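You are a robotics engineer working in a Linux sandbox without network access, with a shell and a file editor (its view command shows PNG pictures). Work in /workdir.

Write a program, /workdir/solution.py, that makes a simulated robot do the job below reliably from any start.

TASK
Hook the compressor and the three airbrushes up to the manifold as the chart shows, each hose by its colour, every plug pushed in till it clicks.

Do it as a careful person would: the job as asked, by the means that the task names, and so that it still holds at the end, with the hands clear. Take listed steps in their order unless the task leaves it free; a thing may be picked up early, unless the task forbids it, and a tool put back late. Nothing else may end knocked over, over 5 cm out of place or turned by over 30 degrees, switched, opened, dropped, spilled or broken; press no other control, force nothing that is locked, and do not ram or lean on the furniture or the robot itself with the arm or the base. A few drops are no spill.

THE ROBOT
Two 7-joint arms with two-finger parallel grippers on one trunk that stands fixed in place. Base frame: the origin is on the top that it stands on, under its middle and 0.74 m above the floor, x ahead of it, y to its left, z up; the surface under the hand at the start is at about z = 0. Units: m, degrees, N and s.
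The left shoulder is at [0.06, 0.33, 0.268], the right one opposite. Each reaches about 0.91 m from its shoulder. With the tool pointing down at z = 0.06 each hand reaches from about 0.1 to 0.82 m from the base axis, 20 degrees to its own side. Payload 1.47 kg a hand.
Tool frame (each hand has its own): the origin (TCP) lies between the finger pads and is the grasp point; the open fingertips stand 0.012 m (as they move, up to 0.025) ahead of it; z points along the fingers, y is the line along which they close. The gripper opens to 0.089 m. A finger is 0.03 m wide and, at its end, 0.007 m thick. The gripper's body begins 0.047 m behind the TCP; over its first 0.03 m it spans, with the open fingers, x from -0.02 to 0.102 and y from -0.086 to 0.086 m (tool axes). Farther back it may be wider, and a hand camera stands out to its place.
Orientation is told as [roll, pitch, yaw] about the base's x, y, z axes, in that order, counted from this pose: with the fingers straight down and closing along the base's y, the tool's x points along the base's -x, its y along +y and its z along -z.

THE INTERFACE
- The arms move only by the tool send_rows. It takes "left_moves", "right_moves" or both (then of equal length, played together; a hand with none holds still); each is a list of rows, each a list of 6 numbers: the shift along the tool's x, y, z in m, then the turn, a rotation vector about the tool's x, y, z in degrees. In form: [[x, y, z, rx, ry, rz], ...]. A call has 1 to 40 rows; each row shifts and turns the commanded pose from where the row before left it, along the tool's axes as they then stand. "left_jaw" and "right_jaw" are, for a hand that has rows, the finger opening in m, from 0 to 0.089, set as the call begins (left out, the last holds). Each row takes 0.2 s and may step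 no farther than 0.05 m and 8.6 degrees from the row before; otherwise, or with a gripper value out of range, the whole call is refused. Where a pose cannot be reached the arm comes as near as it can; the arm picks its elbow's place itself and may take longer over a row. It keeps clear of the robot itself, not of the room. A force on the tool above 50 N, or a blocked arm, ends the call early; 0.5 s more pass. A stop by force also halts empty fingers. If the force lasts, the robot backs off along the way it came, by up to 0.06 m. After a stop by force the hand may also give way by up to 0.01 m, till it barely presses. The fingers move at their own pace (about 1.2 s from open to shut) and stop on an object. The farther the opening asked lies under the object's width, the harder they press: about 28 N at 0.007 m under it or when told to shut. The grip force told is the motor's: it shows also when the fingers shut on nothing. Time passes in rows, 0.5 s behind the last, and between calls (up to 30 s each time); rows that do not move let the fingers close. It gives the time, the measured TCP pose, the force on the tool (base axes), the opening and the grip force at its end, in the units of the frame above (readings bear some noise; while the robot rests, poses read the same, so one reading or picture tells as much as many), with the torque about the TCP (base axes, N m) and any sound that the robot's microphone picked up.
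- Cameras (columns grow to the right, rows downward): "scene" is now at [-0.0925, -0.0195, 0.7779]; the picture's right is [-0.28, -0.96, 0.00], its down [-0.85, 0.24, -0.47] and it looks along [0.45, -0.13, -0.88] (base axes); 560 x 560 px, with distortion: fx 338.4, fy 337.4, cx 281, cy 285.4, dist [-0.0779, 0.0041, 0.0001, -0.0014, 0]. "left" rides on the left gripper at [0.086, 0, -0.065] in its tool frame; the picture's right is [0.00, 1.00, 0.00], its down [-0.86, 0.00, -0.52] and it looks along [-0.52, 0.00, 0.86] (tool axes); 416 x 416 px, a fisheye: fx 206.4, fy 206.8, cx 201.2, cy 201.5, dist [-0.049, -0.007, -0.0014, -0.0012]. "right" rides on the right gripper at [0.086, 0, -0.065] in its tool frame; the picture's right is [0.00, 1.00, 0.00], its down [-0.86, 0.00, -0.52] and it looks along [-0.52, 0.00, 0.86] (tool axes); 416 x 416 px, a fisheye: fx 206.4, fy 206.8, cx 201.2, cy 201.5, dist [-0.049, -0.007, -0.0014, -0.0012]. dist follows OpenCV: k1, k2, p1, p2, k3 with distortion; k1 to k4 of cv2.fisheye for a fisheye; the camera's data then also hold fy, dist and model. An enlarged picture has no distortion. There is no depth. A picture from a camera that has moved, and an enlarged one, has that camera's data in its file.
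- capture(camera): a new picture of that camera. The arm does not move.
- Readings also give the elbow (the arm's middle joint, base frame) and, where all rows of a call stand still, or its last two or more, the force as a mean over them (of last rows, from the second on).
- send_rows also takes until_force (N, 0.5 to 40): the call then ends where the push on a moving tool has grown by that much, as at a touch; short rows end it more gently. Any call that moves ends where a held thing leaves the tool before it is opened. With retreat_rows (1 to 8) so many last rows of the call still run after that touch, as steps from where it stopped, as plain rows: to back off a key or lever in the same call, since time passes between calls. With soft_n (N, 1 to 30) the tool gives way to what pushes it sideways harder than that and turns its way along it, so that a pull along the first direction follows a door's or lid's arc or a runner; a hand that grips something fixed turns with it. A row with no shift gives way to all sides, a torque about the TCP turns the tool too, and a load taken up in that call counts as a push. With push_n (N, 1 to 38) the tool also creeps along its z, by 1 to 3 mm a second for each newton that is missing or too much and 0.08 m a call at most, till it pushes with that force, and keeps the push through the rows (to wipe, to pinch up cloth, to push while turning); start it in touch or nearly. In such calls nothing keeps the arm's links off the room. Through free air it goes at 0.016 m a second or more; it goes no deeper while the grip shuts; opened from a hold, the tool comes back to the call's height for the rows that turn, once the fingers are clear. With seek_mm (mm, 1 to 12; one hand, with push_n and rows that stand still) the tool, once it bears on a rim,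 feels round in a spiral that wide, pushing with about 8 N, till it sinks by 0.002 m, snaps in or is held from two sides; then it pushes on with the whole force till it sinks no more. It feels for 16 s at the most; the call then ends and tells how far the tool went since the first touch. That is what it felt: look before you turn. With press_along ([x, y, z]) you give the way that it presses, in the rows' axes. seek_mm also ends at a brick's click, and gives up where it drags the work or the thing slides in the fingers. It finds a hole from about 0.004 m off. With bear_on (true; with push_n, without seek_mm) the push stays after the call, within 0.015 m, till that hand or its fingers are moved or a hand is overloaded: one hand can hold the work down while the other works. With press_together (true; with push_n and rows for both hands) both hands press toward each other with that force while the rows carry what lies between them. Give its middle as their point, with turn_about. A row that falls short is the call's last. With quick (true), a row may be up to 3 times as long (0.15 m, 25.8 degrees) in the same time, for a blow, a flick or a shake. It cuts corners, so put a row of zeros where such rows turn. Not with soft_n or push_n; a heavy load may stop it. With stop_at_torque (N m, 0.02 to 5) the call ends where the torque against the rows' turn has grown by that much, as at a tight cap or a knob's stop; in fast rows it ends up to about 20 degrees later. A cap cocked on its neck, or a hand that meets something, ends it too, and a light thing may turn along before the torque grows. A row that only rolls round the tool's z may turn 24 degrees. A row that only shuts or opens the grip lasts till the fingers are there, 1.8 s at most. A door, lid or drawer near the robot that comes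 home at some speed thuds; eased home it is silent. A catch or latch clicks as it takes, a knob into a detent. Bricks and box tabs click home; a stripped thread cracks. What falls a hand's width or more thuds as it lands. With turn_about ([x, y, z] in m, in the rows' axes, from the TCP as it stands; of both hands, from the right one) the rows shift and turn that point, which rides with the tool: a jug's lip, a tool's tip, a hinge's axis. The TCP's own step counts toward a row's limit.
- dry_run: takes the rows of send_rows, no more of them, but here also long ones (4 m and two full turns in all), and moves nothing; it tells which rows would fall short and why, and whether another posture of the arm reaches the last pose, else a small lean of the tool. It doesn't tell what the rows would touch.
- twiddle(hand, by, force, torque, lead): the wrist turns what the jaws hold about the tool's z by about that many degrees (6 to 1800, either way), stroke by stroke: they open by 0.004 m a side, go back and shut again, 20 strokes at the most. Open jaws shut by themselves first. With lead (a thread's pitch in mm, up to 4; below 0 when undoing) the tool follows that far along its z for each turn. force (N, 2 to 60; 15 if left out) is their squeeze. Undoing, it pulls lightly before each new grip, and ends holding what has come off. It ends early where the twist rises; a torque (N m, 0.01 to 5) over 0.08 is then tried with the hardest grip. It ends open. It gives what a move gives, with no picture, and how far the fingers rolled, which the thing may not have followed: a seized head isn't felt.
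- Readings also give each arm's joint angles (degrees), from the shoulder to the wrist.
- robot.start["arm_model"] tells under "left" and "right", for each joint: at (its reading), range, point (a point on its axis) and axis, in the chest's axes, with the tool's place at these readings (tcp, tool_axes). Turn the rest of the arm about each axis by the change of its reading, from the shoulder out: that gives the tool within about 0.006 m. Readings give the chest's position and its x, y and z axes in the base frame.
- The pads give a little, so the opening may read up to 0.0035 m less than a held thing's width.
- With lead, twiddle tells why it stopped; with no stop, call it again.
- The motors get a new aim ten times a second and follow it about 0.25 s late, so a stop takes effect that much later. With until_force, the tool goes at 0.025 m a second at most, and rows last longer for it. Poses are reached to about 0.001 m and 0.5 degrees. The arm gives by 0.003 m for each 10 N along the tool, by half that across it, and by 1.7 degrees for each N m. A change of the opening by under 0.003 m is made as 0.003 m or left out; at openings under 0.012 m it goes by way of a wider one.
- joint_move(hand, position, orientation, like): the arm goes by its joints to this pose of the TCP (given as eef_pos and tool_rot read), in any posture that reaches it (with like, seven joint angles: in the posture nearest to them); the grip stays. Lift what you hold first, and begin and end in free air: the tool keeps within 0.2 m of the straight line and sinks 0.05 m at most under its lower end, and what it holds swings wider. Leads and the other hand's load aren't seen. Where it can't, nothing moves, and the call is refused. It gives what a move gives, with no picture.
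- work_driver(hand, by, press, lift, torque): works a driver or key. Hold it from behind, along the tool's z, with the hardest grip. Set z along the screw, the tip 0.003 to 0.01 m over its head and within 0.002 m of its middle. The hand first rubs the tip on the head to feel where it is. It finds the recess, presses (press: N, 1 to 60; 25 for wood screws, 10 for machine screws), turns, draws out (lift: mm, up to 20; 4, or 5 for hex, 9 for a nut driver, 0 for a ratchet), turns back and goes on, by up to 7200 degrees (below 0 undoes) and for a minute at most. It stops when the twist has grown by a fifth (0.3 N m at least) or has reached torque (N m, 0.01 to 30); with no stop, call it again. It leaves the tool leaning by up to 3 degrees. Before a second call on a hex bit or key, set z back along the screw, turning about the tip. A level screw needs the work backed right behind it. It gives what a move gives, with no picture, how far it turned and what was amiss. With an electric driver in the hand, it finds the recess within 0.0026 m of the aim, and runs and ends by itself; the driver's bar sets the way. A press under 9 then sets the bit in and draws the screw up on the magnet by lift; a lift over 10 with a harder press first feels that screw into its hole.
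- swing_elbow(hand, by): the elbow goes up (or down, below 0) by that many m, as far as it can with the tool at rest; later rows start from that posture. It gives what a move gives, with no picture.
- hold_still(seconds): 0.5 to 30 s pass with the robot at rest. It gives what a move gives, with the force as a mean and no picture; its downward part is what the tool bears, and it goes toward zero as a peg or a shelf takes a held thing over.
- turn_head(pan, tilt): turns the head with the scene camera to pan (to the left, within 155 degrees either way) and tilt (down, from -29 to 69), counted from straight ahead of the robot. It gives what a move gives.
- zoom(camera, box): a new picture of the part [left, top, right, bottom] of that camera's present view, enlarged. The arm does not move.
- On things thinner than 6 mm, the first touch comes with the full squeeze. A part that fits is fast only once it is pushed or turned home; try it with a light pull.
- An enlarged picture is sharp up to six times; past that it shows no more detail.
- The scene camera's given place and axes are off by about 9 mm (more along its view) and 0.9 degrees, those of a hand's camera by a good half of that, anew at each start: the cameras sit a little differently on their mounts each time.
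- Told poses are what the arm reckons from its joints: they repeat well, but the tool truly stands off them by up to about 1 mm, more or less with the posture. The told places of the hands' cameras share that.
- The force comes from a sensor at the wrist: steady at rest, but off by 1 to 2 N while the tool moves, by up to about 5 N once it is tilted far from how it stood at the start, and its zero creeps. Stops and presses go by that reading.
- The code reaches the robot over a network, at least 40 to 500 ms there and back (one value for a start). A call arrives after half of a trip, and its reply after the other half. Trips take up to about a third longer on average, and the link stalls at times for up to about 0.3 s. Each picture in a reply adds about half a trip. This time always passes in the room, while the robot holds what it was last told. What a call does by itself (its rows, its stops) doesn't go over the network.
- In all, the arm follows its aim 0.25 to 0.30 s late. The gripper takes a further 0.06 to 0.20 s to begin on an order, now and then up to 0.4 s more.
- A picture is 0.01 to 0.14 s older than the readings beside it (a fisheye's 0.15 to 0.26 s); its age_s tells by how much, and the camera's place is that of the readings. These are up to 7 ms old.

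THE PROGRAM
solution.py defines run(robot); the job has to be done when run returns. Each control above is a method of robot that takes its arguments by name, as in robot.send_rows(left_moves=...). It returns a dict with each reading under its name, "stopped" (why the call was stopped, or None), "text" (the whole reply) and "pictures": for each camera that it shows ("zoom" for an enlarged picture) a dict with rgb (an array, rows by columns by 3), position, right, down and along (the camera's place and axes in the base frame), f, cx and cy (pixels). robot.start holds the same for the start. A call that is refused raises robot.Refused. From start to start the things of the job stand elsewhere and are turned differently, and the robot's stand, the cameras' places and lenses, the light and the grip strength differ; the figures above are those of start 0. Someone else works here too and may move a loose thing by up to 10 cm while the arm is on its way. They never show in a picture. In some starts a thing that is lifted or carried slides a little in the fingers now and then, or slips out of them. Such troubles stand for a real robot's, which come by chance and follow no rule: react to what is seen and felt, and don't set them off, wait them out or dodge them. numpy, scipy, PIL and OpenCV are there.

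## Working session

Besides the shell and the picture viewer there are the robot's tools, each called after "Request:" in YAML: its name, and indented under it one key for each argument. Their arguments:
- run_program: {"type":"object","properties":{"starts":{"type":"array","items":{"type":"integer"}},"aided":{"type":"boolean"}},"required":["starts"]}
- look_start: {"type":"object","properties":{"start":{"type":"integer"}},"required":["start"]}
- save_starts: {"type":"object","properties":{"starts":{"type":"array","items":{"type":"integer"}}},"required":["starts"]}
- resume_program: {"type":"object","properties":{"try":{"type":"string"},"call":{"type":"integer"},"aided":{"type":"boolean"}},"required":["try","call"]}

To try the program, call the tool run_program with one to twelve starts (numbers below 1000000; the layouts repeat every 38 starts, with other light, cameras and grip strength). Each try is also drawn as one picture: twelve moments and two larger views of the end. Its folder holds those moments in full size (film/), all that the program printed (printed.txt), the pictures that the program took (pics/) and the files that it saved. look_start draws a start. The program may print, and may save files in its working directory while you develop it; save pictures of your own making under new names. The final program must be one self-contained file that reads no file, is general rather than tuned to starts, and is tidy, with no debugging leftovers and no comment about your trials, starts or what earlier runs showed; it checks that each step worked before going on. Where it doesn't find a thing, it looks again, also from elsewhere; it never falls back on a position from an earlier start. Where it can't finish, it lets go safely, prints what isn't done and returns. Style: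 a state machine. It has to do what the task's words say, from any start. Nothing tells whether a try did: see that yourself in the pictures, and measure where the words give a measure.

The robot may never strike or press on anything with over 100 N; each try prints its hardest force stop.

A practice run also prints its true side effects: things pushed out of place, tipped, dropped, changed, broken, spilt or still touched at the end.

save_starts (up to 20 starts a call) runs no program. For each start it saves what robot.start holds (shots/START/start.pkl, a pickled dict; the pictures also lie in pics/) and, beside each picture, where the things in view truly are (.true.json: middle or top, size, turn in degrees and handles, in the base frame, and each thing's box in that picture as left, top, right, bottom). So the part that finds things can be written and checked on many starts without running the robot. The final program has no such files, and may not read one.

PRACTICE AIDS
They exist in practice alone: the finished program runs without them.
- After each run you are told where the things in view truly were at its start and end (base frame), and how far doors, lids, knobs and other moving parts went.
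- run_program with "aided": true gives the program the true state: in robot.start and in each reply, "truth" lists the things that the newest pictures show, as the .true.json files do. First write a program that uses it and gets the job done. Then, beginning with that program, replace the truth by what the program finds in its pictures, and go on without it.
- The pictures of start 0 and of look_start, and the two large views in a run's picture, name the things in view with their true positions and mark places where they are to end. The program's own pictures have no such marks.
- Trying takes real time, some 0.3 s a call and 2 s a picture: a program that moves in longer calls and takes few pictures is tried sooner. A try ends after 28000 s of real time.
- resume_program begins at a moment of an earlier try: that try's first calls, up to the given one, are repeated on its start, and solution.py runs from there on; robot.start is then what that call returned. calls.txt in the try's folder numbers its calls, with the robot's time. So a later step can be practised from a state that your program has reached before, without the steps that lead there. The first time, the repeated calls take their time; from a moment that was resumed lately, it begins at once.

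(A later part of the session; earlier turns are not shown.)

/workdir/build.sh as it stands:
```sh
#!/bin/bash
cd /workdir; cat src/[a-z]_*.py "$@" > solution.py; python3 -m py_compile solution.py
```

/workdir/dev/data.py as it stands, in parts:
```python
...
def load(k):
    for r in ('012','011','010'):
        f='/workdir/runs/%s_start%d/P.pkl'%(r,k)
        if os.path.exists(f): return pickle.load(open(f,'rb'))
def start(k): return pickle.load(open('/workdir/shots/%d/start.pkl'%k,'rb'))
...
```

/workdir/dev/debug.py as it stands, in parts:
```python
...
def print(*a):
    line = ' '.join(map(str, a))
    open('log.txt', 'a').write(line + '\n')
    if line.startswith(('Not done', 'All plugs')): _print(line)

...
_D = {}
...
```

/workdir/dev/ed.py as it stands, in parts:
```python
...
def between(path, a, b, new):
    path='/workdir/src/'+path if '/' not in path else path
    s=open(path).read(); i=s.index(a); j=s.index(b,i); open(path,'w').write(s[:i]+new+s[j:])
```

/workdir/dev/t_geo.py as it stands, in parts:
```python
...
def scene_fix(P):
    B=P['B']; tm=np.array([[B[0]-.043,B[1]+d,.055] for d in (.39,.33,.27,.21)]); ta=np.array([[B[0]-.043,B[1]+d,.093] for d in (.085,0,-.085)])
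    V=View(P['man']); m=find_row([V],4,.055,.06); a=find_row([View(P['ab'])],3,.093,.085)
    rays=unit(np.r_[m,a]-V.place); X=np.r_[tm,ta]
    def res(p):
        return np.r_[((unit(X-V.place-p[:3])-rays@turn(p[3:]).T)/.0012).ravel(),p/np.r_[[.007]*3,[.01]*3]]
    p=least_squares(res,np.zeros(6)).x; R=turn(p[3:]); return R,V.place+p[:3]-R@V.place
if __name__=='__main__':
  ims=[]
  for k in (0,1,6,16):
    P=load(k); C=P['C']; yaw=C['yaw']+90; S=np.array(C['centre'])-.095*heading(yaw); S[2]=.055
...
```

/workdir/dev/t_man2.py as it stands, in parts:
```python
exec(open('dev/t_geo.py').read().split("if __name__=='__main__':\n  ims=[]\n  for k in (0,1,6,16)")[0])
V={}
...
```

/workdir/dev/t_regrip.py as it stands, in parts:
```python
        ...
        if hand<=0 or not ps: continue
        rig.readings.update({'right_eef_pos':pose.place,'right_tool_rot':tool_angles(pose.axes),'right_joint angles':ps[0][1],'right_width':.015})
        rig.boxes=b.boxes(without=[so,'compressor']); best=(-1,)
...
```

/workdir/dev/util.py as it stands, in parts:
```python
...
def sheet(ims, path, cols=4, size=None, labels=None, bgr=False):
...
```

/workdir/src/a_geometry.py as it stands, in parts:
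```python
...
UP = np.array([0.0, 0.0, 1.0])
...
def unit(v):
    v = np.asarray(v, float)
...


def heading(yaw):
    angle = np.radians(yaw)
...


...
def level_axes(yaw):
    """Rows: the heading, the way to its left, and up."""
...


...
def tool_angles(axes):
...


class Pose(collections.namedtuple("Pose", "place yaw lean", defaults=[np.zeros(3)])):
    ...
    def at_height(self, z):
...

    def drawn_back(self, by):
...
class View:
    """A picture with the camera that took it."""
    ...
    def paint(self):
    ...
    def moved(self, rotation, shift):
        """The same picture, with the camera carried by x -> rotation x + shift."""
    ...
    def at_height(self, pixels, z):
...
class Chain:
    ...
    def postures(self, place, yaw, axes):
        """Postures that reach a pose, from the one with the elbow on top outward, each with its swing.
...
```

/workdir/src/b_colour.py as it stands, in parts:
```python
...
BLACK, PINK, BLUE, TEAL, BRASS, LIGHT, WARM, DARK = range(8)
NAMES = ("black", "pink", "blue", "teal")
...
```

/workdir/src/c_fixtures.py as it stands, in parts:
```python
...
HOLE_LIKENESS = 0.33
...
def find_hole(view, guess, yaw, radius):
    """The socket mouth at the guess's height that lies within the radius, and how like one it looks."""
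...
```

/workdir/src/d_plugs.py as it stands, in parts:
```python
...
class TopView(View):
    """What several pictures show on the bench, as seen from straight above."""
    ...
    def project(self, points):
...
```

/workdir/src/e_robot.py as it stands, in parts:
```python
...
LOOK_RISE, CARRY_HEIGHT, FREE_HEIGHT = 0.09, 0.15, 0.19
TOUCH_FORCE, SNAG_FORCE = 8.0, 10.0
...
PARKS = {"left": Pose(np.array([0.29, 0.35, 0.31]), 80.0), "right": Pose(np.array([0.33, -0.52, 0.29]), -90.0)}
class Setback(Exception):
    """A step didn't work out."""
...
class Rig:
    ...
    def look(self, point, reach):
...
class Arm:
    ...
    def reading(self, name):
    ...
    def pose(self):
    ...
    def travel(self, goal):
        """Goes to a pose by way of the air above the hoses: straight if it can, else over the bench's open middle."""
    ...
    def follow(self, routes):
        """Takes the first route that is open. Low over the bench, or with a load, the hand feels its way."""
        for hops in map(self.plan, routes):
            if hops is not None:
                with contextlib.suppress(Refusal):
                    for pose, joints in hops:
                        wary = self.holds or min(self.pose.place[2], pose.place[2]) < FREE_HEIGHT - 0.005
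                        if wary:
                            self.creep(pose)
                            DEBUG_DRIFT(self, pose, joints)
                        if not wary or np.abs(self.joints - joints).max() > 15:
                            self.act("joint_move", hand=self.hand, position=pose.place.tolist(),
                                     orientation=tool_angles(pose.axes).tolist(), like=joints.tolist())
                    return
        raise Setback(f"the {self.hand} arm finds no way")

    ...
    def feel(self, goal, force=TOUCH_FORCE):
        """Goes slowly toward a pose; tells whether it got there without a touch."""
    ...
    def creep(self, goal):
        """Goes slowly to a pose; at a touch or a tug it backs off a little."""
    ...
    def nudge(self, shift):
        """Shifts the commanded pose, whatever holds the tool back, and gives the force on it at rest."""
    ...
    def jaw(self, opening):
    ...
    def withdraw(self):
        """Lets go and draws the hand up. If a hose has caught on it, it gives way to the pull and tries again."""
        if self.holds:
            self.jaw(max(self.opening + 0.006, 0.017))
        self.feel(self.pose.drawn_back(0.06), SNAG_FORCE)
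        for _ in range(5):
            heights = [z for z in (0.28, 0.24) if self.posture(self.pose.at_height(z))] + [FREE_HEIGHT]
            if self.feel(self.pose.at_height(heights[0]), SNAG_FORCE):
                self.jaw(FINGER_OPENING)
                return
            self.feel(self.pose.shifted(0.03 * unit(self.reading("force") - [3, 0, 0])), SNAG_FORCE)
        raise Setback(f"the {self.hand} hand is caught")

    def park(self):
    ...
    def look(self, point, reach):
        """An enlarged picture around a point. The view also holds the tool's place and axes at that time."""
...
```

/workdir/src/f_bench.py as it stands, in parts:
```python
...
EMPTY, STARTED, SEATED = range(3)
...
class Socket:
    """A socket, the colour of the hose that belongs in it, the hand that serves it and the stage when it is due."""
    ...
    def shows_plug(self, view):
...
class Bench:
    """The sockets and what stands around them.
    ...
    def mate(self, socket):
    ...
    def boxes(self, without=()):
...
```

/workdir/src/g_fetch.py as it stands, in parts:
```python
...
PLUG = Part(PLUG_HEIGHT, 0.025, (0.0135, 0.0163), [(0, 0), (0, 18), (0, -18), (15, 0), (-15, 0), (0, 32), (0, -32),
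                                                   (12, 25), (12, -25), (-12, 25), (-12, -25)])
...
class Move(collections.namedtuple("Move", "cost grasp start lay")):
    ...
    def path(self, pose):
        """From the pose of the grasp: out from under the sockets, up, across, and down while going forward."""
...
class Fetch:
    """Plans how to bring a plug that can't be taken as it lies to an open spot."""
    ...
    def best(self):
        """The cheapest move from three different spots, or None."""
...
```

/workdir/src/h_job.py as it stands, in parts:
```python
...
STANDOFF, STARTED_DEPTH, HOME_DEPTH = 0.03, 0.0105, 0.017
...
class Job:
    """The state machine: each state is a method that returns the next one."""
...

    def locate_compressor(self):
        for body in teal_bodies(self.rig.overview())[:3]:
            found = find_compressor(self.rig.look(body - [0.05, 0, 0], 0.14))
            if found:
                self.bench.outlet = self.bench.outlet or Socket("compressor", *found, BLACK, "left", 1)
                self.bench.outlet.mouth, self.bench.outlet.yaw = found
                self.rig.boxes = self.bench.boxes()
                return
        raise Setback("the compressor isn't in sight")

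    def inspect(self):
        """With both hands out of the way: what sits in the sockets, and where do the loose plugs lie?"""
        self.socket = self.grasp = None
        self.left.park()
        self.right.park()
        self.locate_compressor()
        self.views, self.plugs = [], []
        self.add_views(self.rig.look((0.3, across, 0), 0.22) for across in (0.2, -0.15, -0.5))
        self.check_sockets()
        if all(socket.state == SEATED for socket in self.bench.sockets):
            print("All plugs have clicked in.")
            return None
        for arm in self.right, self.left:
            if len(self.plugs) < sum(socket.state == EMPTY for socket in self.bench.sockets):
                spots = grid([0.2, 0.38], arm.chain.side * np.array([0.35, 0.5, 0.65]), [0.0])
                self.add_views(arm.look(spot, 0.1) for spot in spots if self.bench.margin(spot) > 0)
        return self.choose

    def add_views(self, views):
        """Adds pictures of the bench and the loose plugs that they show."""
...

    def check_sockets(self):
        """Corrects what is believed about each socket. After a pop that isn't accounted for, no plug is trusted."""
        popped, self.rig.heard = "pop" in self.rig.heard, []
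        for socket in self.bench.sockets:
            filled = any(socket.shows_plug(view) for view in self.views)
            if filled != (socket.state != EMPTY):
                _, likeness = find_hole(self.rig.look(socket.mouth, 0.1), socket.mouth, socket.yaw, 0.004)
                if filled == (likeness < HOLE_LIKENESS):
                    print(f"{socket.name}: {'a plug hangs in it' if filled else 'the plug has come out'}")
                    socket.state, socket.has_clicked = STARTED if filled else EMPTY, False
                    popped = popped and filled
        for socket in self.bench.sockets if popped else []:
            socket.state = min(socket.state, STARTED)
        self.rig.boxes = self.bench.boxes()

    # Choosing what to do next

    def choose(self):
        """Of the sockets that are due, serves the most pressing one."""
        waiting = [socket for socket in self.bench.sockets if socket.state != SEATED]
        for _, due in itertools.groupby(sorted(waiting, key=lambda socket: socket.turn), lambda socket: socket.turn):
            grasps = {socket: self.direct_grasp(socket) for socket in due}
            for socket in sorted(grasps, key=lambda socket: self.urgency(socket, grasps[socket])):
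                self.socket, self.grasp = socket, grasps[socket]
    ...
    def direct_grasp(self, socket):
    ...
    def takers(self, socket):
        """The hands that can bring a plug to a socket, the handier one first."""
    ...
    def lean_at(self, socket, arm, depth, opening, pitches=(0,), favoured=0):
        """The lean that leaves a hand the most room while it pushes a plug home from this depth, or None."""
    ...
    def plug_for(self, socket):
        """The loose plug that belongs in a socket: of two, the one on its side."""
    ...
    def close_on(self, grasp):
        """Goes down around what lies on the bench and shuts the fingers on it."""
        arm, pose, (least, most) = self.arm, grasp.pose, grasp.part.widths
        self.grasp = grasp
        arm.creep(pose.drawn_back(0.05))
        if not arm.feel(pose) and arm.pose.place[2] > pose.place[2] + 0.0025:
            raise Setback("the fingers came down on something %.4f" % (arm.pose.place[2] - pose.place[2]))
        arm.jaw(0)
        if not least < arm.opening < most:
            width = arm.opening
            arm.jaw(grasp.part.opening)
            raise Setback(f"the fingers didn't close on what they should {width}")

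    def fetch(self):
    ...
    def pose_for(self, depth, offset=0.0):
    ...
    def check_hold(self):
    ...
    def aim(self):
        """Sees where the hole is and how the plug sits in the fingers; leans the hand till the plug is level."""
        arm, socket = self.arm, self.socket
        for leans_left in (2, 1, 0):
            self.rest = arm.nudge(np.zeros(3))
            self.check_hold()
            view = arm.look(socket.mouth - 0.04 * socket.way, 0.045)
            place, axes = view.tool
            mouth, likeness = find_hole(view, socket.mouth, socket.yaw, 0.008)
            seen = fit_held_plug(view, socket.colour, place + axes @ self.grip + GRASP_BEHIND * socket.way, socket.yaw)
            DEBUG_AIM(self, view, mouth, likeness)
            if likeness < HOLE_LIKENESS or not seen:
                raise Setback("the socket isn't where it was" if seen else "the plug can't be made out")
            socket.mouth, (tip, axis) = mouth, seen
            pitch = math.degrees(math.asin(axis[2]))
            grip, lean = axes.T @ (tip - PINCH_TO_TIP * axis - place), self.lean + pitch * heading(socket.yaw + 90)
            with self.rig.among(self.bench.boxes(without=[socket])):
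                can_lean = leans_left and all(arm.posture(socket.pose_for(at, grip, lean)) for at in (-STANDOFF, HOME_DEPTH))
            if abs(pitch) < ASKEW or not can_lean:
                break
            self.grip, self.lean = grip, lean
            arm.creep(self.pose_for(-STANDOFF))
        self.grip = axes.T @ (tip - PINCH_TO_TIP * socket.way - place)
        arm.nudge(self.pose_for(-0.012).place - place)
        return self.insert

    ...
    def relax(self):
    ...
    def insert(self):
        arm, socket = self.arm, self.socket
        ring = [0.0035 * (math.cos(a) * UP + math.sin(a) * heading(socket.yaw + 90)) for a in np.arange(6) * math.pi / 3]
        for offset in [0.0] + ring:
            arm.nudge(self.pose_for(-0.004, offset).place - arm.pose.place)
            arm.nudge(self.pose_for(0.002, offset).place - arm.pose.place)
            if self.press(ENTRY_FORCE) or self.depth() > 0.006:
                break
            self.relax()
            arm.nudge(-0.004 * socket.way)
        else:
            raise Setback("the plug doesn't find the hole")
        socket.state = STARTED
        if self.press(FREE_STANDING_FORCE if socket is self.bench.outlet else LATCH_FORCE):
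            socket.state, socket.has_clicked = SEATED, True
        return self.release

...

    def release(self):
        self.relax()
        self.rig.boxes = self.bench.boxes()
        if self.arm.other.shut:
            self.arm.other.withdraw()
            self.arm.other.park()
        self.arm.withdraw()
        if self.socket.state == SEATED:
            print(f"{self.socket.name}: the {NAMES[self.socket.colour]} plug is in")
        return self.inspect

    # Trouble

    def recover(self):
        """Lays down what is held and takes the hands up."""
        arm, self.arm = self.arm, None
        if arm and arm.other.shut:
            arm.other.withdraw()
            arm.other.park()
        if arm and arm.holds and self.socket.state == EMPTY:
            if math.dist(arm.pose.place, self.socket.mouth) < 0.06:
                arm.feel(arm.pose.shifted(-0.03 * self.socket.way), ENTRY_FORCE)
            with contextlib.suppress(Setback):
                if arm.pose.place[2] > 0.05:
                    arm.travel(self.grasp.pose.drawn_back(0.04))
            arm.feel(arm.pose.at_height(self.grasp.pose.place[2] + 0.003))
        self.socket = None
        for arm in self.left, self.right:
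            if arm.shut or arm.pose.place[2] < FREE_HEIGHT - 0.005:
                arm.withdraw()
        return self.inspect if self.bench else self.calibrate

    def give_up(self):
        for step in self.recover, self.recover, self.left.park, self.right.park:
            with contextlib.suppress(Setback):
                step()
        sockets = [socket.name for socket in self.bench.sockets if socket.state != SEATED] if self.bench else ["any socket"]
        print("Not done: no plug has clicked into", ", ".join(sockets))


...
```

```bash
cd /workdir && cat > /tmp/e3.py <<'EOF'
import sys; sys.path.insert(0,'dev'); from ed import *
sub('e_robot.py','if not wary or np.abs(self.joints - joints).max() > 15:','if not wary or pose.place[2] > CARRY_HEIGHT - 0.01 and np.abs(self.joints - joints).max() > 15:')
sub('e_robot.py','''unit(self.reading("force") - [3, 0, 0])), SNAG_FORCE)''','''unit(self.reading("force") - [3, 0, 0])), 2 * SNAG_FORCE)''')
between('h_job.py','    def check_sockets(self):','    # Choosing what','''    def check_sockets(self):
        """Finds plugs that have come out. After a pop that none of them accounts for, no plug is trusted."""
        popped, self.rig.heard = "pop" in self.rig.heard, []
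        for socket in self.bench.sockets:
            if socket.state != EMPTY and not any(socket.shows_plug(view) for view in self.views):
                if find_hole(self.rig.look(socket.mouth, 0.1), socket.mouth, socket.yaw, 0.004)[1] > HOLE_LIKENESS:
                    print(f"{socket.name}: the plug has come out")
                    socket.state, socket.has_clicked, popped = EMPTY, False, False
        for socket in self.bench.sockets if popped else []:
            socket.state = min(socket.state, STARTED)
        self.rig.boxes = self.bench.boxes()

''')
sub('h_job.py','''        ring = [0.0035''','''        socket.state = STARTED
        ring = [0.0035''')
sub('h_job.py','''            raise Setback("the plug doesn't find the hole")
        socket.state = STARTED
''','''            arm.creep(self.pose_for(-STANDOFF))
            socket.state = EMPTY
            raise Setback("the plug doesn't find the hole")
''')
sub('h_job.py','''        arm.jaw(0)
        self.check_hold()
        self.relax()
''','''        arm.jaw(0)
        if not arm.holds:
            socket.state = EMPTY
        self.check_hold()
        self.relax()
''')
between('h_job.py','    def release(self','    def give_up(self','''    def release(self):
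        self.relax()
        self.unbrace()
        self.arm.withdraw()
        if self.socket.state == SEATED:
            print(f"{self.socket.name}: the {NAMES[self.socket.colour]} plug is in")
        return self.inspect

    def unbrace(self):
        if self.arm is self.right and self.left.shut:
            self.left.nudge(0.012 * UP)
            self.left.withdraw()
            self.left.park()

    # Trouble

    def recover(self):
        """Lays down what is held and takes the hands up."""
        with contextlib.suppress(Setback):
            self.unbrace()
        arm, self.arm = self.arm, None
        if arm and arm.holds and self.socket.state == EMPTY:
            with contextlib.suppress(Setback):
                if arm.pose.place[2] > 0.05:
                    arm.travel(self.grasp.pose.drawn_back(0.04))
            arm.feel(arm.pose.at_height(self.grasp.pose.place[2] + 0.003))
        self.socket = None
        for arm in self.left, self.right:
            if arm.shut or arm.pose.place[2] < FREE_HEIGHT - 0.005:
                arm.withdraw()
        return self.inspect if self.bench else self.calibrate

''')
sub('h_job.py','        self.socket = self.grasp = None\n        self.left.park()','        self.arm = self.socket = self.grasp = None\n        self.left.park()')
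EOF
python3 /tmp/e3.py; ./build.sh dev/debug.py; sed -n 1,12p dev/t_geo.py | cut -c1-200
cat > dev/mock.py <<'EOF'
import sys, time; sys.path.insert(0,'dev')
exec(open('dev/t_geo.py').read().split("if __name__=='__main__':\n  ims=[]\n  for k in (0,1,6,16)")[0])
_p=print; exec(open('dev/debug.py').read()); print=_p
np.set_printoptions(precision=2,suppress=True)
from multiprocessing import Pool
class R: pass
def put(rig,h,p,j=None,w=.03):
    a=rig.arms[h]; j=a.chain.postures(p.place,p.yaw,p.axes)[0][1] if j is None else j
    rig.readings.update({h+'_eef_pos':p.place,h+'_tool_rot':tool_angles(p.axes),h+'_joint angles':j,h+'_width':w})
def mock(k):
    P=load(k); F=scene_fix(P); B=P['B']; C=P['C']; yaw=C['yaw']+90; S=np.array(C['centre'])-.095*heading(yaw); S[2]=.055
    r=R(); r.start=start(k); job=Job(r); rig=job.rig; rig.scene=View(P['scene'])
    tm=np.array([[B[0]-.043,B[1]+d,.055] for d in (.39,.33,.27,.21)]); ta=np.array([[B[0]-.043,B[1]+d,.093] for d in (.085,0,-.085)])
    job.bench=b=Bench(tm,ta,[TEAL,PINK,BLUE],[PINK,BLUE,TEAL],tm[0]+[.1,.03,0]); b.outlet=Socket('compressor',S,yaw,BLACK,'left',1); rig.boxes=b.boxes()
    for h in rig.arms: put(rig,h,PARKS[h])
    job.views,job.plugs=[],[]; job.add_views([View(P[n]).moved(*F) for n in 'LR'])
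    return job
EOF
cat > dev/t_fetch.py <<'EOF'
exec(open('dev/mock.py').read())
def one(k):
    job=mock(k); b=job.bench; T=TopView(job.views,[])
    cols=np.array([(0,0,0),(255,60,120),(40,60,255),(0,170,170),(230,170,0)])
    im=np.uint8(np.clip(255-T.paint@(255-cols)*.6,0,255)); pt=lambda p: tuple(int(x) for x in T.project(np.array(p)))
    im[:,int((b.manifold[0]+.1)/.002):]=235
    for s in b.sockets: cv2.circle(im,pt(s.mouth),5,(200,120,0),-1)
    out=[]
    for s in b.sockets:
        if s.stage==2 or job.direct_grasp(s): continue
        t0=time.time(); f=Fetch(job.rig,b,s,job.takers(s),job.views,job.plug_for(s),job.plug_for(b.mate(s))); m=f.best(); t=time.time()-t0
        if not m: out.append('%s NONE %.0fs'%(s.name,t)); continue
        g=m.grasp; l,p,y=_D[id(m.lay)]; c=tuple(int(x) for x in cols[s.colour])
        out.append('%s%s %s%s l%.2f %s y%.0f c%.2f %.0fs'%(s.name[-4:],'' if f.plug else '?',g.arm.hand[0],'P' if g.part is PLUG else 'H',l,g.lean,g.yaw,m.cost,t))
        cv2.arrowedLine(im,pt(g.place),pt(m.lay.place),(0,160,0),2,tipLength=.15)
        cv2.line(im,pt(p-.025*heading(y)),pt(p+.025*heading(y)),c,5); cv2.line(im,pt(m.lay.place),pt(p),c,1)
    s=b.outlet; L=lambda l: None if l is None else (level_axes(s.yaw)@l).round()[:2]
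    out.append('LEAN %s %s IN %s'%(L(job.lean_at(s,job.left,-STANDOFF,.0163)),[L(job.lean_at(s,job.right,STARTED_DEPTH,o,(0,-10,-20),15)) for o in (.03,.024)],job.lean_at(b.fixed[0],job.right,-STANDOFF,.0163)))
    return np.ascontiguousarray(im[100:700,80:360].transpose(1,0,2)[::-1,::-1]),'%d '%k+' | '.join(out).replace('array','')
if __name__=='__main__':
    res=Pool(2).map(one,range(20))
    for _,t in res: print(t)
    sheet([r[0] for r in res],'v/a.png',cols=4,size=(450,210),labels=range(20))
EOF
time python3 dev/t_fetch.py
```

```text
exec(open('dev/t_plug.py').read().split("if __name__")[0])
np.set_printoptions(precision=1,suppress=True,linewidth=220)
# scene camera corrected by true sockets, then look at label / chart corners
def scene_fix(P):
    B=P['B']; tm=np.array([[B[0]-.043,B[1]+d,.055] for d in (.39,.33,.27,.21)]); ta=np.array([[B[0]-.043,B[1]+d,.093] for d in (.085,0,-.085)])
    V=View(P['man']); m=find_row([V],4,.055,.06); a=find_row([View(P['ab'])],3,.093,.085)
    rays=unit(np.r_[m,a]-V.place); X=np.r_[tm,ta]
    def res(p):
        return np.r_[((unit(X-V.place-p[:3])-rays@turn(p[3:]).T)/.0012).ravel(),p/np.r_[[.007]*3,[.01]*3]]
    p=least_squares(res,np.zeros(6)).x; R=turn(p[3:]); return R,V.place+p[:3]-R@V.place
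if __name__=='__main__':
  ims=[]
0 rt 3 rP l0.01 (15, 0) y-99 c0.13 1s | rt 1 lP l0.01 (15, 0) y93 c0.13 1s | LEAN [0. 0.] [([0., 0.]), ([0., 0.])] IN [0. 0. 0.]
1 d IN lH l0.31 (0, 0) y100 c0.43 1s | rt 2 lH l0.07 (0, -15) y86 c0.17 1s | ssor lH l0.06 (0, 0) y103 c0.07 1s | LEAN [0. 0.] [([15., -0.]), ([15., -0.])] IN [0. 0. 0.]
2 rt 1 lP l0.01 (0, -18) y98 c0.15 1s | LEAN [0. 0.] [([15.,  0.]), ([15.,  0.])] IN [0. 0. 0.]
3 d IN rH l0.06 (0, 0) y-99 c0.19 1s | rt 2 lH l0.10 (0, 0) y90 c0.17 1s | LEAN [-15.  -0.] [([-22.,  -0.]), ([-15.,  -0.])] IN [0. 0. 0.]
4 d IN rH l0.14 (0, 15) y-76 c0.40 2s | rt 3 lH l0.06 (0, 0) y99 c0.10 1s | LEAN [0. 0.] [([15.,  0.]), ([15.,  0.])] IN [0. 0. 0.]
5 d IN rP l0.01 (15, 0) y-83 c0.18 1s | rt 1 lP l0.01 (15, 0) y84 c0.16 1s | LEAN [0. 0.] [([15.,  0.]), ([15.,  0.])] IN [0. 0. 0.]
6 d IN rH l0.17 (0, 0) y-95 c0.23 2s | rt 2 rH l0.25 (0, 15) y-117 c0.36 2s | LEAN [0. 0.] [([8., 0.]), ([8., 0.])] IN [0. 0. 0.]
7 d IN rP l0.01 (15, 0) y-100 c0.18 1s | ssor rH l0.36 (0, 0) y-96 c0.69 1s | LEAN [-8.  0.] [([0., 0.]), ([0., 0.])] IN [0. 0. 0.]
8 rt 3 rH l0.18 (0, 0) y-106 c0.21 1s | rt 2 rH l0.34 (0, 0) y-83 c0.34 2s | LEAN [15.  0.] [([15.,  0.]), ([15.,  0.])] IN [0. 0. 0.]
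9 rt 3 lP l0.01 (15, 0) y82 c0.16 1s | LEAN [-8.  0.] [([-15.,   0.]), ([-15.,   0.])] IN [0. 0. 0.]
10 d IN lH l0.36 (0, 0) y99 c0.35 1s | rt 2 lH l0.07 (0, 0) y80 c0.10 1s | rt 1 lP l0.01 (15, 0) y85 c0.13 1s | LEAN [0. 0.] [([15.,  0.]), ([15.,  0.])] IN [0. 0. 0.]
11 d IN lH l0.41 (0, 0) y96 c0.65 1s | rt 2 rH l0.18 (0, 0) y-111 c0.23 1s | rt 1 lP l0.01 (15, 0) y85 c0.12 1s | LEAN [0. 0.] [([0., 0.]), ([8., 0.])] IN [0. 0. 0.]
12 rt 1 lH l0.07 (0, 0) y92 c0.16 1s | LEAN [-8.  0.] [([-15.,   0.]), ([-15.,   0.])] IN [0. 0. 0.]
13 d IN lH l0.31 (0, 0) y88 c0.36 1s | LEAN [-22.  -0.] [None, ([-22., -10.])] IN [0. 0. 0.]
14 d IN lH l0.36 (0, 0) y72 c0.53 1s | LEAN [0. 0.] [([15., -0.]), ([15., -0.])] IN [0. 0. 0.]
15 rt 1 lP l0.01 (15, 0) y88 c0.12 1s | ssor rH l0.31 (0, 0) y-90 c0.30 1s | LEAN [0. 0.] [([8., 0.]), ([8., 0.])] IN [0. 0. 0.]
16 rt 2 lP l0.01 (-15, 0) y91 c0.18 2s | ssor lH l0.06 (0, 0) y85 c0.07 1s | LEAN [0. 0.] [([15.,  0.]), ([15.,  0.])] IN [0. 0. 0.]
17 d IN rP l0.01 (15, 0) y-98 c0.18 1s | rt 1 lH l0.06 (0, 0) y89 c0.12 1s | LEAN [0. 0.] [([15., -0.]), ([15., -0.])] IN [0. 0. 0.]
18 LEAN [8. 0.] [([15.,  0.]), ([15.,  0.])] IN [0. 0. 0.]
19 d IN rP l0.01 (15, 0) y-78 c0.23 1s | rt 2 rH l0.20 (0, 15) y-111 c0.32 1s | LEAN [-8. -0.] [([-15.,  -0.]), ([-15.,  -0.])] IN [0. 0. 0.]
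real	0m44.920s
user	1m26.171s
sys	0m0.645s
```

Request:
run_program:
  starts: [9,12,13,3,19,11]
  aided: true

```text
start 9: the program ran to its end; ended at 1655 s after 854 calls; force stops 0; side effects: none; picture: runs/018_start9/film.png
truly, at the start (base frame, m): black airbrush hose middle [0.464, 0.061, 0.004]; black hose plug middle [0.47, 0.284, 0.007], turned -1.0 degrees; black hose plug middle [0.46, -0.161, 0.007], turned -1.0 degrees; pink airbrush hose middle [0.341, 0.034, 0.004]; pink hose plug middle [0.331, 0.332, 0.007], turned 2.0 degrees; pink hose plug middle [0.352, -0.264, 0.007], turned 2.0 degrees; blue airbrush hose middle [0.23, -0.011, 0.005]; blue hose plug middle [0.191, 0.279, 0.007], turned -8.0 degrees; blue hose plug middle [0.302, -0.297, 0.007], turned 6.0 degrees; teal airbrush hose middle [0.24, -0.052, 0.003]; teal hose plug middle [0.26, 0.29, 0.007], turned -3.0 degrees; teal hose plug middle [0.224, -0.394, 0.007], turned -3.0 degrees; pink airbrush middle [0.518, -0.22, 0.103], turned -90.0 degrees; blue airbrush middle [0.518, -0.305, 0.103], turned -90.0 degrees; teal airbrush middle [0.518, -0.39, 0.103], turned -90.0 degrees; hook-up chart middle [0.648, -0.134, 0.188], turned -90.0 degrees
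truly, at the end (base frame, m): black airbrush hose middle [0.368, 0.126, 0.034]; black hose plug middle [0.502, 0.163, 0.054], turned -84.0 degrees; black hose plug middle [0.464, 0.085, 0.055], turned -89.0 degrees; pink airbrush hose middle [0.321, -0.144, 0.039]; pink hose plug middle [0.464, -0.035, 0.055], turned -88.0 degrees; pink hose plug middle [0.464, -0.22, 0.093], turned 92.0 degrees; blue airbrush hose middle [0.319, -0.213, 0.038]; blue hose plug middle [0.464, -0.095, 0.055], turned -88.0 degrees; blue hose plug middle [0.464, -0.305, 0.093], turned 93.0 degrees; teal airbrush hose middle [0.318, -0.177, 0.039]; teal hose plug middle [0.464, 0.025, 0.055], turned -87.0 degrees; teal hose plug middle [0.464, -0.39, 0.093], turned 90.0 degrees; teal airbrush middle [0.518, -0.39, 0.103], turned -90.0 degrees; blue airbrush middle [0.518, -0.305, 0.103], turned -90.0 degrees; pink airbrush middle [0.518, -0.22, 0.103], turned -90.0 degrees; bench compressor middle [0.611, 0.19, 0.061], turned -76.0 degrees
Not done: no plug has clicked into compressor

start 12: the program ran to its end; ended at 1967 s after 1014 calls; force stops 0; side effects: air teal hose is still touched; picture: runs/018_start12/film.png
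truly, at the start (base frame, m): black airbrush hose middle [0.33, 0.125, 0.004]; black hose plug middle [0.314, 0.348, 0.007], turned 4.0 degrees; black hose plug middle [0.346, -0.097, 0.007], turned 4.0 degrees; pink airbrush hose middle [0.279, 0.04, 0.004]; pink hose plug middle [0.273, 0.338, 0.007], turned 1.0 degrees; pink hose plug middle [0.287, -0.258, 0.007], turned 1.0 degrees; blue airbrush hose middle [0.241, -0.134, 0.004]; blue hose plug middle [0.217, 0.163, 0.007], turned 5.0 degrees; blue hose plug middle [0.266, -0.431, 0.007], turned 5.0 degrees; teal airbrush hose middle [0.166, -0.134, 0.003]; teal hose plug middle [0.151, 0.209, 0.007], turned 2.0 degrees; teal hose plug middle [0.181, -0.476, 0.007], turned 2.0 degrees; pink airbrush middle [0.418, -0.17, 0.103], turned -90.0 degrees; hook-up chart middle [0.564, -0.158, 0.188], turned -93.0 degrees; blue airbrush middle [0.418, -0.255, 0.103], turned -90.0 degrees; teal airbrush middle [0.418, -0.34, 0.103], turned -90.0 degrees
truly, at the end (base frame, m): black airbrush hose middle [0.262, 0.252, 0.02]; black hose plug middle [0.305, 0.449, 0.007], turned -19.0 degrees; black hose plug middle [0.364, 0.135, 0.055], turned 95.0 degrees; pink airbrush hose middle [0.29, 0.004, 0.046]; pink hose plug middle [0.364, 0.016, 0.055], turned -92.0 degrees; pink hose plug middle [0.364, -0.17, 0.093], turned 90.0 degrees; blue airbrush hose middle [0.218, -0.151, 0.038]; blue hose plug middle [0.364, -0.045, 0.055], turned -88.0 degrees; blue hose plug middle [0.364, -0.255, 0.093], turned 91.0 degrees; teal airbrush hose middle [0.137, -0.084, 0.017]; teal hose plug middle [0.364, 0.075, 0.055], turned -89.0 degrees; teal hose plug middle [0.152, -0.37, 0.007], turned -151.0 degrees; teal airbrush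 middle [0.418, -0.34, 0.103], turned -90.0 degrees; blue airbrush middle [0.418, -0.255, 0.103], turned -90.0 degrees; bench compressor middle [0.52, 0.273, 0.061], turned -55.0 degrees; pink airbrush middle [0.418, -0.17, 0.103], turned -90.0 degrees
Not done: no plug has clicked into teal airbrush, compressor

start 13: the program ran to its end; ended at 565 s after 535 calls; force stops 0; side effects: none; picture: runs/018_start13/film.png
truly, at the start (base frame, m): black airbrush hose middle [0.415, -0.03, 0.004]; black hose plug middle [0.401, 0.193, 0.007], turned 4.0 degrees; black hose plug middle [0.43, -0.253, 0.007], turned 4.0 degrees; pink airbrush hose middle [0.351, -0.187, 0.005]; pink hose plug middle [0.173, 0.032, 0.007], turned 59.0 degrees; pink hose plug middle [0.413, -0.468, 0.007], turned 3.0 degrees; blue airbrush hose middle [0.394, -0.04, 0.008]; blue hose plug middle [0.345, 0.251, 0.008], turned 3.0 degrees; blue hose plug middle [0.366, -0.324, 0.008], turned -30.0 degrees; teal airbrush hose middle [0.325, -0.004, 0.003]; teal hose plug middle [0.389, 0.331, 0.007], turned -3.0 degrees; teal hose plug middle [0.257, -0.338, 0.007], turned -12.0 degrees; pink airbrush middle [0.518, -0.22, 0.103], turned -90.0 degrees; blue airbrush middle [0.518, -0.305, 0.103], turned -90.0 degrees; bench compressor middle [0.628, 0.178, 0.061], turned -72.0 degrees; teal airbrush middle [0.518, -0.39, 0.103], turned -90.0 degrees
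truly, at the end (base frame, m): black airbrush hose middle [0.415, -0.03, 0.004]; black hose plug middle [0.401, 0.193, 0.007], turned 4.0 degrees; black hose plug middle [0.43, -0.253, 0.007], turned 4.0 degrees; pink airbrush hose middle [0.351, -0.187, 0.005]; pink hose plug middle [0.173, 0.032, 0.007], turned 59.0 degrees; pink hose plug middle [0.413, -0.468, 0.007], turned 3.0 degrees; blue airbrush hose middle [0.394, -0.04, 0.008]; blue hose plug middle [0.345, 0.251, 0.008], turned 3.0 degrees; blue hose plug middle [0.366, -0.324, 0.008], turned -30.0 degrees; teal airbrush hose middle [0.325, -0.004, 0.003]; teal hose plug middle [0.389, 0.331, 0.007], turned -3.0 degrees; teal hose plug middle [0.257, -0.338, 0.007], turned -12.0 degrees; teal airbrush middle [0.518, -0.39, 0.103], turned -90.0 degrees; blue airbrush middle [0.518, -0.305, 0.103], turned -90.0 degrees; pink airbrush middle [0.518, -0.22, 0.103], turned -90.0 degrees
Not done: no plug has clicked into any socket

start 3: the program ran to its end; ended at 1601 s after 872 calls; force stops 0; side effects: none; picture: runs/018_start3/film.png
truly, at the start (base frame, m): black airbrush hose middle [0.411, -0.04, 0.004]; black hose plug middle [0.43, 0.182, 0.007], turned -5.0 degrees; black hose plug middle [0.392, -0.262, 0.007], turned -5.0 degrees; pink airbrush hose middle [0.367, -0.11, 0.004]; pink hose plug middle [0.362, 0.189, 0.007], turned -1.0 degrees; pink hose plug middle [0.378, -0.407, 0.007], turned 2.0 degrees; blue airbrush hose middle [0.334, -0.014, 0.004]; blue hose plug middle [0.352, 0.284, 0.007], turned -5.0 degrees; blue hose plug middle [0.317, -0.311, 0.007], turned -3.0 degrees; teal airbrush hose middle [0.275, -0.069, 0.003]; teal hose plug middle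 [0.281, 0.274, 0.007], turned -1.0 degrees; teal hose plug middle [0.27, -0.412, 0.007], turned -1.0 degrees; pink airbrush middle [0.518, -0.22, 0.103], turned -90.0 degrees; blue airbrush middle [0.518, -0.305, 0.103], turned -90.0 degrees; teal airbrush middle [0.518, -0.39, 0.103], turned -90.0 degrees; hook-up chart middle [0.68, -0.125, 0.188], turned -94.0 degrees
truly, at the end (base frame, m): black airbrush hose middle [0.379, 0.108, 0.033]; black hose plug middle [0.511, 0.163, 0.055], turned -53.0 degrees; black hose plug middle [0.464, 0.085, 0.055], turned 94.0 degrees; pink airbrush hose middle [0.322, -0.118, 0.045]; pink hose plug middle [0.464, -0.035, 0.055], turned -90.0 degrees; pink hose plug middle [0.464, -0.22, 0.093], turned -90.0 degrees; blue airbrush hose middle [0.319, -0.2, 0.04]; blue hose plug middle [0.464, -0.095, 0.055], turned -89.0 degrees; blue hose plug middle [0.464, -0.305, 0.093], turned -91.0 degrees; teal airbrush hose middle [0.318, -0.181, 0.04]; teal hose plug middle [0.464, 0.025, 0.055], turned -88.0 degrees; teal hose plug middle [0.464, -0.39, 0.093], turned 90.0 degrees; teal airbrush middle [0.518, -0.39, 0.103], turned -90.0 degrees; blue airbrush middle [0.518, -0.305, 0.103], turned -90.0 degrees; pink airbrush middle [0.518, -0.22, 0.103], turned -90.0 degrees; bench compressor middle [0.601, 0.229, 0.061], turned -54.0 degrees
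Not done: no plug has clicked into compressor

start 19: the program ran to its end; ended at 1637 s after 761 calls; force stops 0; side effects: none; picture: runs/018_start19/film.png
truly, at the start (base frame, m): black airbrush hose middle [0.403, -0.031, 0.004]; black hose plug middle [0.392, 0.191, 0.007], turned 3.0 degrees; black hose plug middle [0.432, -0.252, 0.007], turned 12.0 degrees; pink airbrush hose middle [0.409, -0.195, 0.005]; pink hose plug middle [0.464, 0.097, 0.007], turned -12.0 degrees; pink hose plug middle [0.408, -0.488, 0.007], turned 14.0 degrees; blue airbrush hose middle [0.334, -0.087, 0.004]; blue hose plug middle [0.293, 0.209, 0.007], turned 8.0 degrees; blue hose plug middle [0.374, -0.382, 0.007], turned 7.0 degrees; teal airbrush hose middle [0.259, -0.007, 0.003]; teal hose plug middle [0.271, 0.336, 0.007], turned -2.0 degrees; teal hose plug middle [0.248, -0.35, 0.007], turned -2.0 degrees; pink airbrush middle [0.518, -0.22, 0.103], turned -90.0 degrees; blue airbrush middle [0.518, -0.305, 0.103], turned -90.0 degrees; teal airbrush middle [0.518, -0.39, 0.103], turned -90.0 degrees; hook-up chart middle [0.67, -0.136, 0.188], turned -90.0 degrees
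truly, at the end (base frame, m): black airbrush hose middle [0.371, 0.11, 0.028]; black hose plug middle [0.499, 0.16, 0.055], turned -54.0 degrees; black hose plug middle [0.463, 0.085, 0.055], turned 93.0 degrees; pink airbrush hose middle [0.346, -0.105, 0.03]; pink hose plug middle [0.464, -0.035, 0.055], turned -90.0 degrees; pink hose plug middle [0.464, -0.22, 0.092], turned 89.0 degrees; blue airbrush hose middle [0.318, -0.203, 0.036]; blue hose plug middle [0.464, -0.095, 0.055], turned -88.0 degrees; blue hose plug middle [0.464, -0.305, 0.093], turned 93.0 degrees; teal airbrush hose middle [0.324, -0.179, 0.037]; teal hose plug middle [0.464, 0.025, 0.054], turned -86.0 degrees; teal hose plug middle [0.464, -0.39, 0.093], turned 91.0 degrees; teal airbrush middle [0.518, -0.39, 0.103], turned -90.0 degrees; blue airbrush middle [0.518, -0.305, 0.103], turned -90.0 degrees; pink airbrush middle [0.518, -0.22, 0.103], turned -90.0 degrees; bench compressor middle [0.587, 0.22, 0.061], turned -56.0 degrees
All plugs have clicked in.

start 11: the program ran to its end; ended at 1310 s after 687 calls; force stops 0; side effects: none; picture: runs/018_start11/film.png
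truly, at the start (base frame, m): black airbrush hose middle [0.451, 0.023, 0.004]; black hose plug middle [0.431, 0.245, 0.007], turned 5.0 degrees; black hose plug middle [0.471, -0.199, 0.007], turned 5.0 degrees; pink airbrush hose middle [0.395, -0.144, 0.005]; pink hose plug middle [0.428, 0.148, 0.007], turned 2.0 degrees; pink hose plug middle [0.385, -0.438, 0.007], turned 11.0 degrees; blue airbrush hose middle [0.384, -0.085, 0.004]; blue hose plug middle [0.337, 0.208, 0.007], turned 6.0 degrees; blue hose plug middle [0.439, -0.375, 0.007], turned 4.0 degrees; teal airbrush hose middle [0.216, -0.009, 0.003]; teal hose plug middle [0.233, 0.333, 0.007], turned -3.0 degrees; teal hose plug middle [0.2, -0.352, 0.007], turned -3.0 degrees; teal airbrush middle [0.518, -0.44, 0.103], turned -90.0 degrees; blue airbrush middle [0.518, -0.355, 0.103], turned -90.0 degrees; pink airbrush middle [0.518, -0.27, 0.103], turned -90.0 degrees; bench compressor middle [0.62, 0.176, 0.061], turned -70.0 degrees
truly, at the end (base frame, m): black airbrush hose middle [0.38, 0.077, 0.03]; black hose plug middle [0.521, 0.14, 0.054], turned -67.0 degrees; black hose plug middle [0.464, 0.035, 0.055], turned 92.0 degrees; pink airbrush hose middle [0.323, -0.196, 0.037]; pink hose plug middle [0.464, -0.085, 0.054], turned 91.0 degrees; pink hose plug middle [0.464, -0.27, 0.093], turned 90.0 degrees; blue airbrush hose middle [0.334, -0.217, 0.034]; blue hose plug middle [0.464, -0.145, 0.055], turned -93.0 degrees; blue hose plug middle [0.464, -0.355, 0.093], turned 90.0 degrees; teal airbrush hose middle [0.32, -0.225, 0.035]; teal hose plug middle [0.464, -0.025, 0.055], turned -87.0 degrees; teal hose plug middle [0.464, -0.44, 0.093], turned 89.0 degrees; teal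 airbrush middle [0.518, -0.44, 0.103], turned -90.0 degrees; blue airbrush middle [0.518, -0.355, 0.103], turned -90.0 degrees; pink airbrush middle [0.518, -0.27, 0.103], turned -90.0 degrees
All plugs have clicked in.
```

```bash
cd /workdir; for k in 9 13 3; do echo == $k; grep -v "^    " runs/018_start$k/log.txt | cut -c1-200; done
```

```text
== 9
  fetch manifold IN [ 0.46 -0.16] -91: left hose l0.31 lean(0, 0) at [0.467 0.151] 84 to [0.437 0.256] 36 h0.10 -> [0.395 0.002] -73 c0.28 t46
manifold IN: the black plug is in
port 2: the pink plug is in
port 1: the teal plug is in
  regrip [-15.  -4.   0.] 0.03 0.017448705727106564
  hold 60 [-26.  15.  -0.] 0.020094663166397336
brace: the left arm finds no way
  regrip [-15.  -4.   0.] 0.03 0.01742707810119286
   [send_rows 564] stopped in row 25 (right hand): the force on the tool changed by as much as was asked; the commanded pose now  []
   [creep 565] at [0.473 0.126 0.095] for [0.494 0.164 0.07 ] force [0.  0.  0.6] width 0.0297
regrip: the right hand was held up on its way, or lost its load
  regrip [-15.  -4.   0.] 0.03 0.01739226144107403
   [send_rows 612] stopped in row 25 (right hand): the force on the tool changed by as much as was asked; the commanded pose now  []
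   [creep 613] at [0.472 0.126 0.095] for [0.494 0.163 0.07 ] force [0.1 0.1 0.3] width 0.0297
regrip: the right hand was held up on its way, or lost its load
  regrip [-15.  -4.   0.] 0.03 0.01739170368924079
   [send_rows 661] stopped in row 25 (right hand): the force on the tool changed by as much as was asked; the commanded pose now  []
   [creep 663] at [0.473 0.126 0.095] for [0.494 0.163 0.07 ] force [-0.3  0.1  0.1] width 0.0297
regrip: the right hand was held up on its way, or lost its load
  regrip [-15.  -4.   0.] 0.03 0.01740113523361877
  hold 60 [-26.  15.  -0.] 0.020094131921271855
brace: the left arm finds no way
  fetch port 3 [0.193 0.273] 88: left plug l0.01 lean(15, 0) at [0.193 0.262] 88 to [0.334 0.247] 88 h0.11 -> [0.328 0.255] 88 c0.13 t756
port 3: the blue plug is in
  regrip [-15.  -4.   0.] 0.03 0.017088111152971236
   [send_rows 929] stopped in row 25 (right hand): the force on the tool changed by as much as was asked; the commanded pose now  []
   [creep 931] at [0.473 0.126 0.096] for [0.494 0.164 0.07 ] force [-0.1 -0.3  0.3] width 0.0309
regrip: the right hand was held up on its way, or lost its load
  regrip [-15.  -4.   0.] 0.03 0.01705709032334262
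   [send_rows 979] stopped in row 25 (right hand): the force on the tool changed by as much as was asked; the commanded pose now  []
   [creep 981] at [0.472 0.126 0.095] for [0.494 0.164 0.07 ] force [-0.2 -0.5  0.6] width 0.0309
regrip: the right hand was held up on its way, or lost its load
  regrip [-15.  -4.   0.] 0.03 0.017043319971065327
   [send_rows 1029] stopped in row 25 (right hand): the force on the tool changed by as much as was asked; the commanded pose now  []
   [creep 1031] at [0.473 0.126 0.095] for [0.494 0.164 0.07 ] force [-0.1 -0.3  0.6] width 0.0309
regrip: the right hand was held up on its way, or lost its load
  regrip [-15.  -4.   0.] 0.03 0.017048054466007614
   [send_rows 1079] stopped in row 25 (right hand): the force on the tool changed by as much as was asked; the commanded pose now  []
   [creep 1081] at [0.473 0.126 0.095] for [0.494 0.164 0.07 ] force [0.1 0.1 0.6] width 0.0309
regrip: the right hand was held up on its way, or lost its load
  regrip [-15.  -4.   0.] 0.03 0.017033948255717413
   [send_rows 1130] stopped in row 25 (right hand): the force on the tool changed by as much as was asked; the commanded pose now  []
   [creep 1131] at [0.472 0.126 0.095] for [0.494 0.164 0.07 ] force [-0.1  0.   0.4] width 0.0309
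regrip: the right hand was held up on its way, or lost its load
pink airbrush: the pink plug is in
blue airbrush: the blue plug is in
  fetch teal airbrush [ 0.23  -0.411] -78: right plug l0.01 lean(-15, 0) at [ 0.228 -0.4  ] -78 to [ 0.324 -0.429] -81 h0.11 -> [ 0.319 -0.438] -81 c0.10 t1299
teal airbrush: the teal plug is in
  regrip [-15.  -4.   0.] 0.03 0.017418170486736093
   [send_rows 1445] stopped in row 25 (right hand): the force on the tool changed by as much as was asked; the commanded pose now  []
   [creep 1447] at [0.473 0.126 0.094] for [0.494 0.164 0.07 ] force [0.6 0.1 0.3] width 0.0297
regrip: the right hand was held up on its way, or lost its load
  regrip [-15.  -4.   0.] 0.03 0.0174147864643903
   [send_rows 1490] stopped in row 26 (right hand): the force on the tool changed by as much as was asked; the commanded pose now  []
   [creep 1491] at [0.473 0.128 0.094] for [0.494 0.164 0.07 ] force [0.4 0.1 0.4] width 0.0297
regrip: the right hand was held up on its way, or lost its load
  regrip [-15.  -4.   0.] 0.03 0.01742368681454224
  hold 60 [-26.  15.  -0.] 0.020093155527081734
brace: the left arm finds no way
  regrip [-15.  -4.   0.] 0.03 0.017411535550952623
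  hold 60 [-26.  15.  -0.] 0.020096247236992517
brace: the left arm finds no way
   [send_rows 1625] stopped in row 17 (right hand): the held thing left the tool; the commanded pose is now the measured one []
Not done: no plug has clicked into compressor
== 13
survey: the left camera doesn't find the row of 4 sockets
survey: the left camera doesn't find the row of 4 sockets
survey: the left camera doesn't find the row of 4 sockets
survey: the left camera doesn't find the row of 4 sockets
survey: the left camera doesn't find the row of 4 sockets
survey: the left camera doesn't find the row of 4 sockets
survey: the left camera doesn't find the row of 4 sockets
survey: the left camera doesn't find the row of 4 sockets
survey: the left camera doesn't find the row of 4 sockets
survey: the left camera doesn't find the row of 4 sockets
survey: the left camera doesn't find the row of 4 sockets
survey: the left camera doesn't find the row of 4 sockets
survey: the left camera doesn't find the row of 4 sockets
survey: the left camera doesn't find the row of 4 sockets
Not done: no plug has clicked into any socket
== 3
  fetch manifold IN [ 0.392 -0.262] -92: right hose l0.06 lean(0, 0) at [ 0.401 -0.207] -97 to [ 0.416 -0.102] -93 h0.10 -> [ 0.413 -0.158] -93 c0.19 t44
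manifold IN: the black plug is in
port 3: the blue plug is in
port 1: the teal plug is in
  regrip [-18. -13.   0.] 0.03 0.01392423200595164
  hold 105 [-26.  15.  -0.] 0.023950714337048346
brace: the left arm finds no way
  regrip [-18. -13.   0.] 0.03 0.013933205946124936
  hold 105 [-26.  15.  -0.] 0.023951548217283222
brace: the left arm finds no way
  regrip [-18. -13.   0.] 0.03 0.01392057943997405
  hold 105 [-26.  15.  -0.] 0.023954799966459245
brace: the left arm finds no way
  regrip [-18. -13.   0.] 0.03 0.013933034298679151
  hold 105 [-26.  15.  -0.] 0.02395254994693187
brace: the left arm finds no way
  regrip [-18. -13.   0.] 0.03 0.013931251956670752
  hold 105 [-26.  15.  -0.] 0.023954347972449018
brace: the left arm finds no way
  fetch port 2 [0.359 0.19 ] 85: left hose l0.09 lean(0, 0) at [0.36  0.102] 89 to [0.39  0.177] 89 h0.10 -> [0.392 0.265] 89 c0.13 t760
fetch: the fingers came down on something 0.0112
port 2: the pink plug is in
  regrip [-18. -13.   0.] 0.03 0.01391145408083572
  hold 105 [-26.  15.  -0.] 0.023948513747100414
brace: the left arm finds no way
  regrip [-18. -13.   0.] 0.03 0.013944925347385787
  hold 105 [-26.  15.  -0.] 0.02395533373259185
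brace: the left arm finds no way
  regrip [-18. -13.   0.] 0.03 0.013949177044698145
  hold 105 [-26.  15.  -0.] 0.023968466403642745
brace: the left arm finds no way
  regrip [-18. -13.   0.] 0.03 0.01391913410535878
  hold 105 [-26.  15.  -0.] 0.023939713231840618
brace: the left arm finds no way
  regrip [-18. -13.   0.] 0.03 0.013924409553905896
  hold 105 [-26.  15.  -0.] 0.023952193464003915
brace: the left arm finds no way
pink airbrush: the pink plug is in
blue airbrush: the blue plug is in
teal airbrush: the teal plug is in
  regrip [-18. -13.   0.] 0.03 0.013932234069804931
  hold 105 [-26.  15.  -0.] 0.02393996482105458
brace: the left arm finds no way
  regrip [-18. -13.   0.] 0.03 0.013927190620695449
  hold 105 [-26.  15.  -0.] 0.023947323139862163
brace: the left arm finds no way
  regrip [-18. -13.   0.] 0.03 0.013965678458490952
  hold 105 [-26.  15.  -0.] 0.02395717521136289
brace: the left arm finds no way
Not done: no plug has clicked into compressor
```

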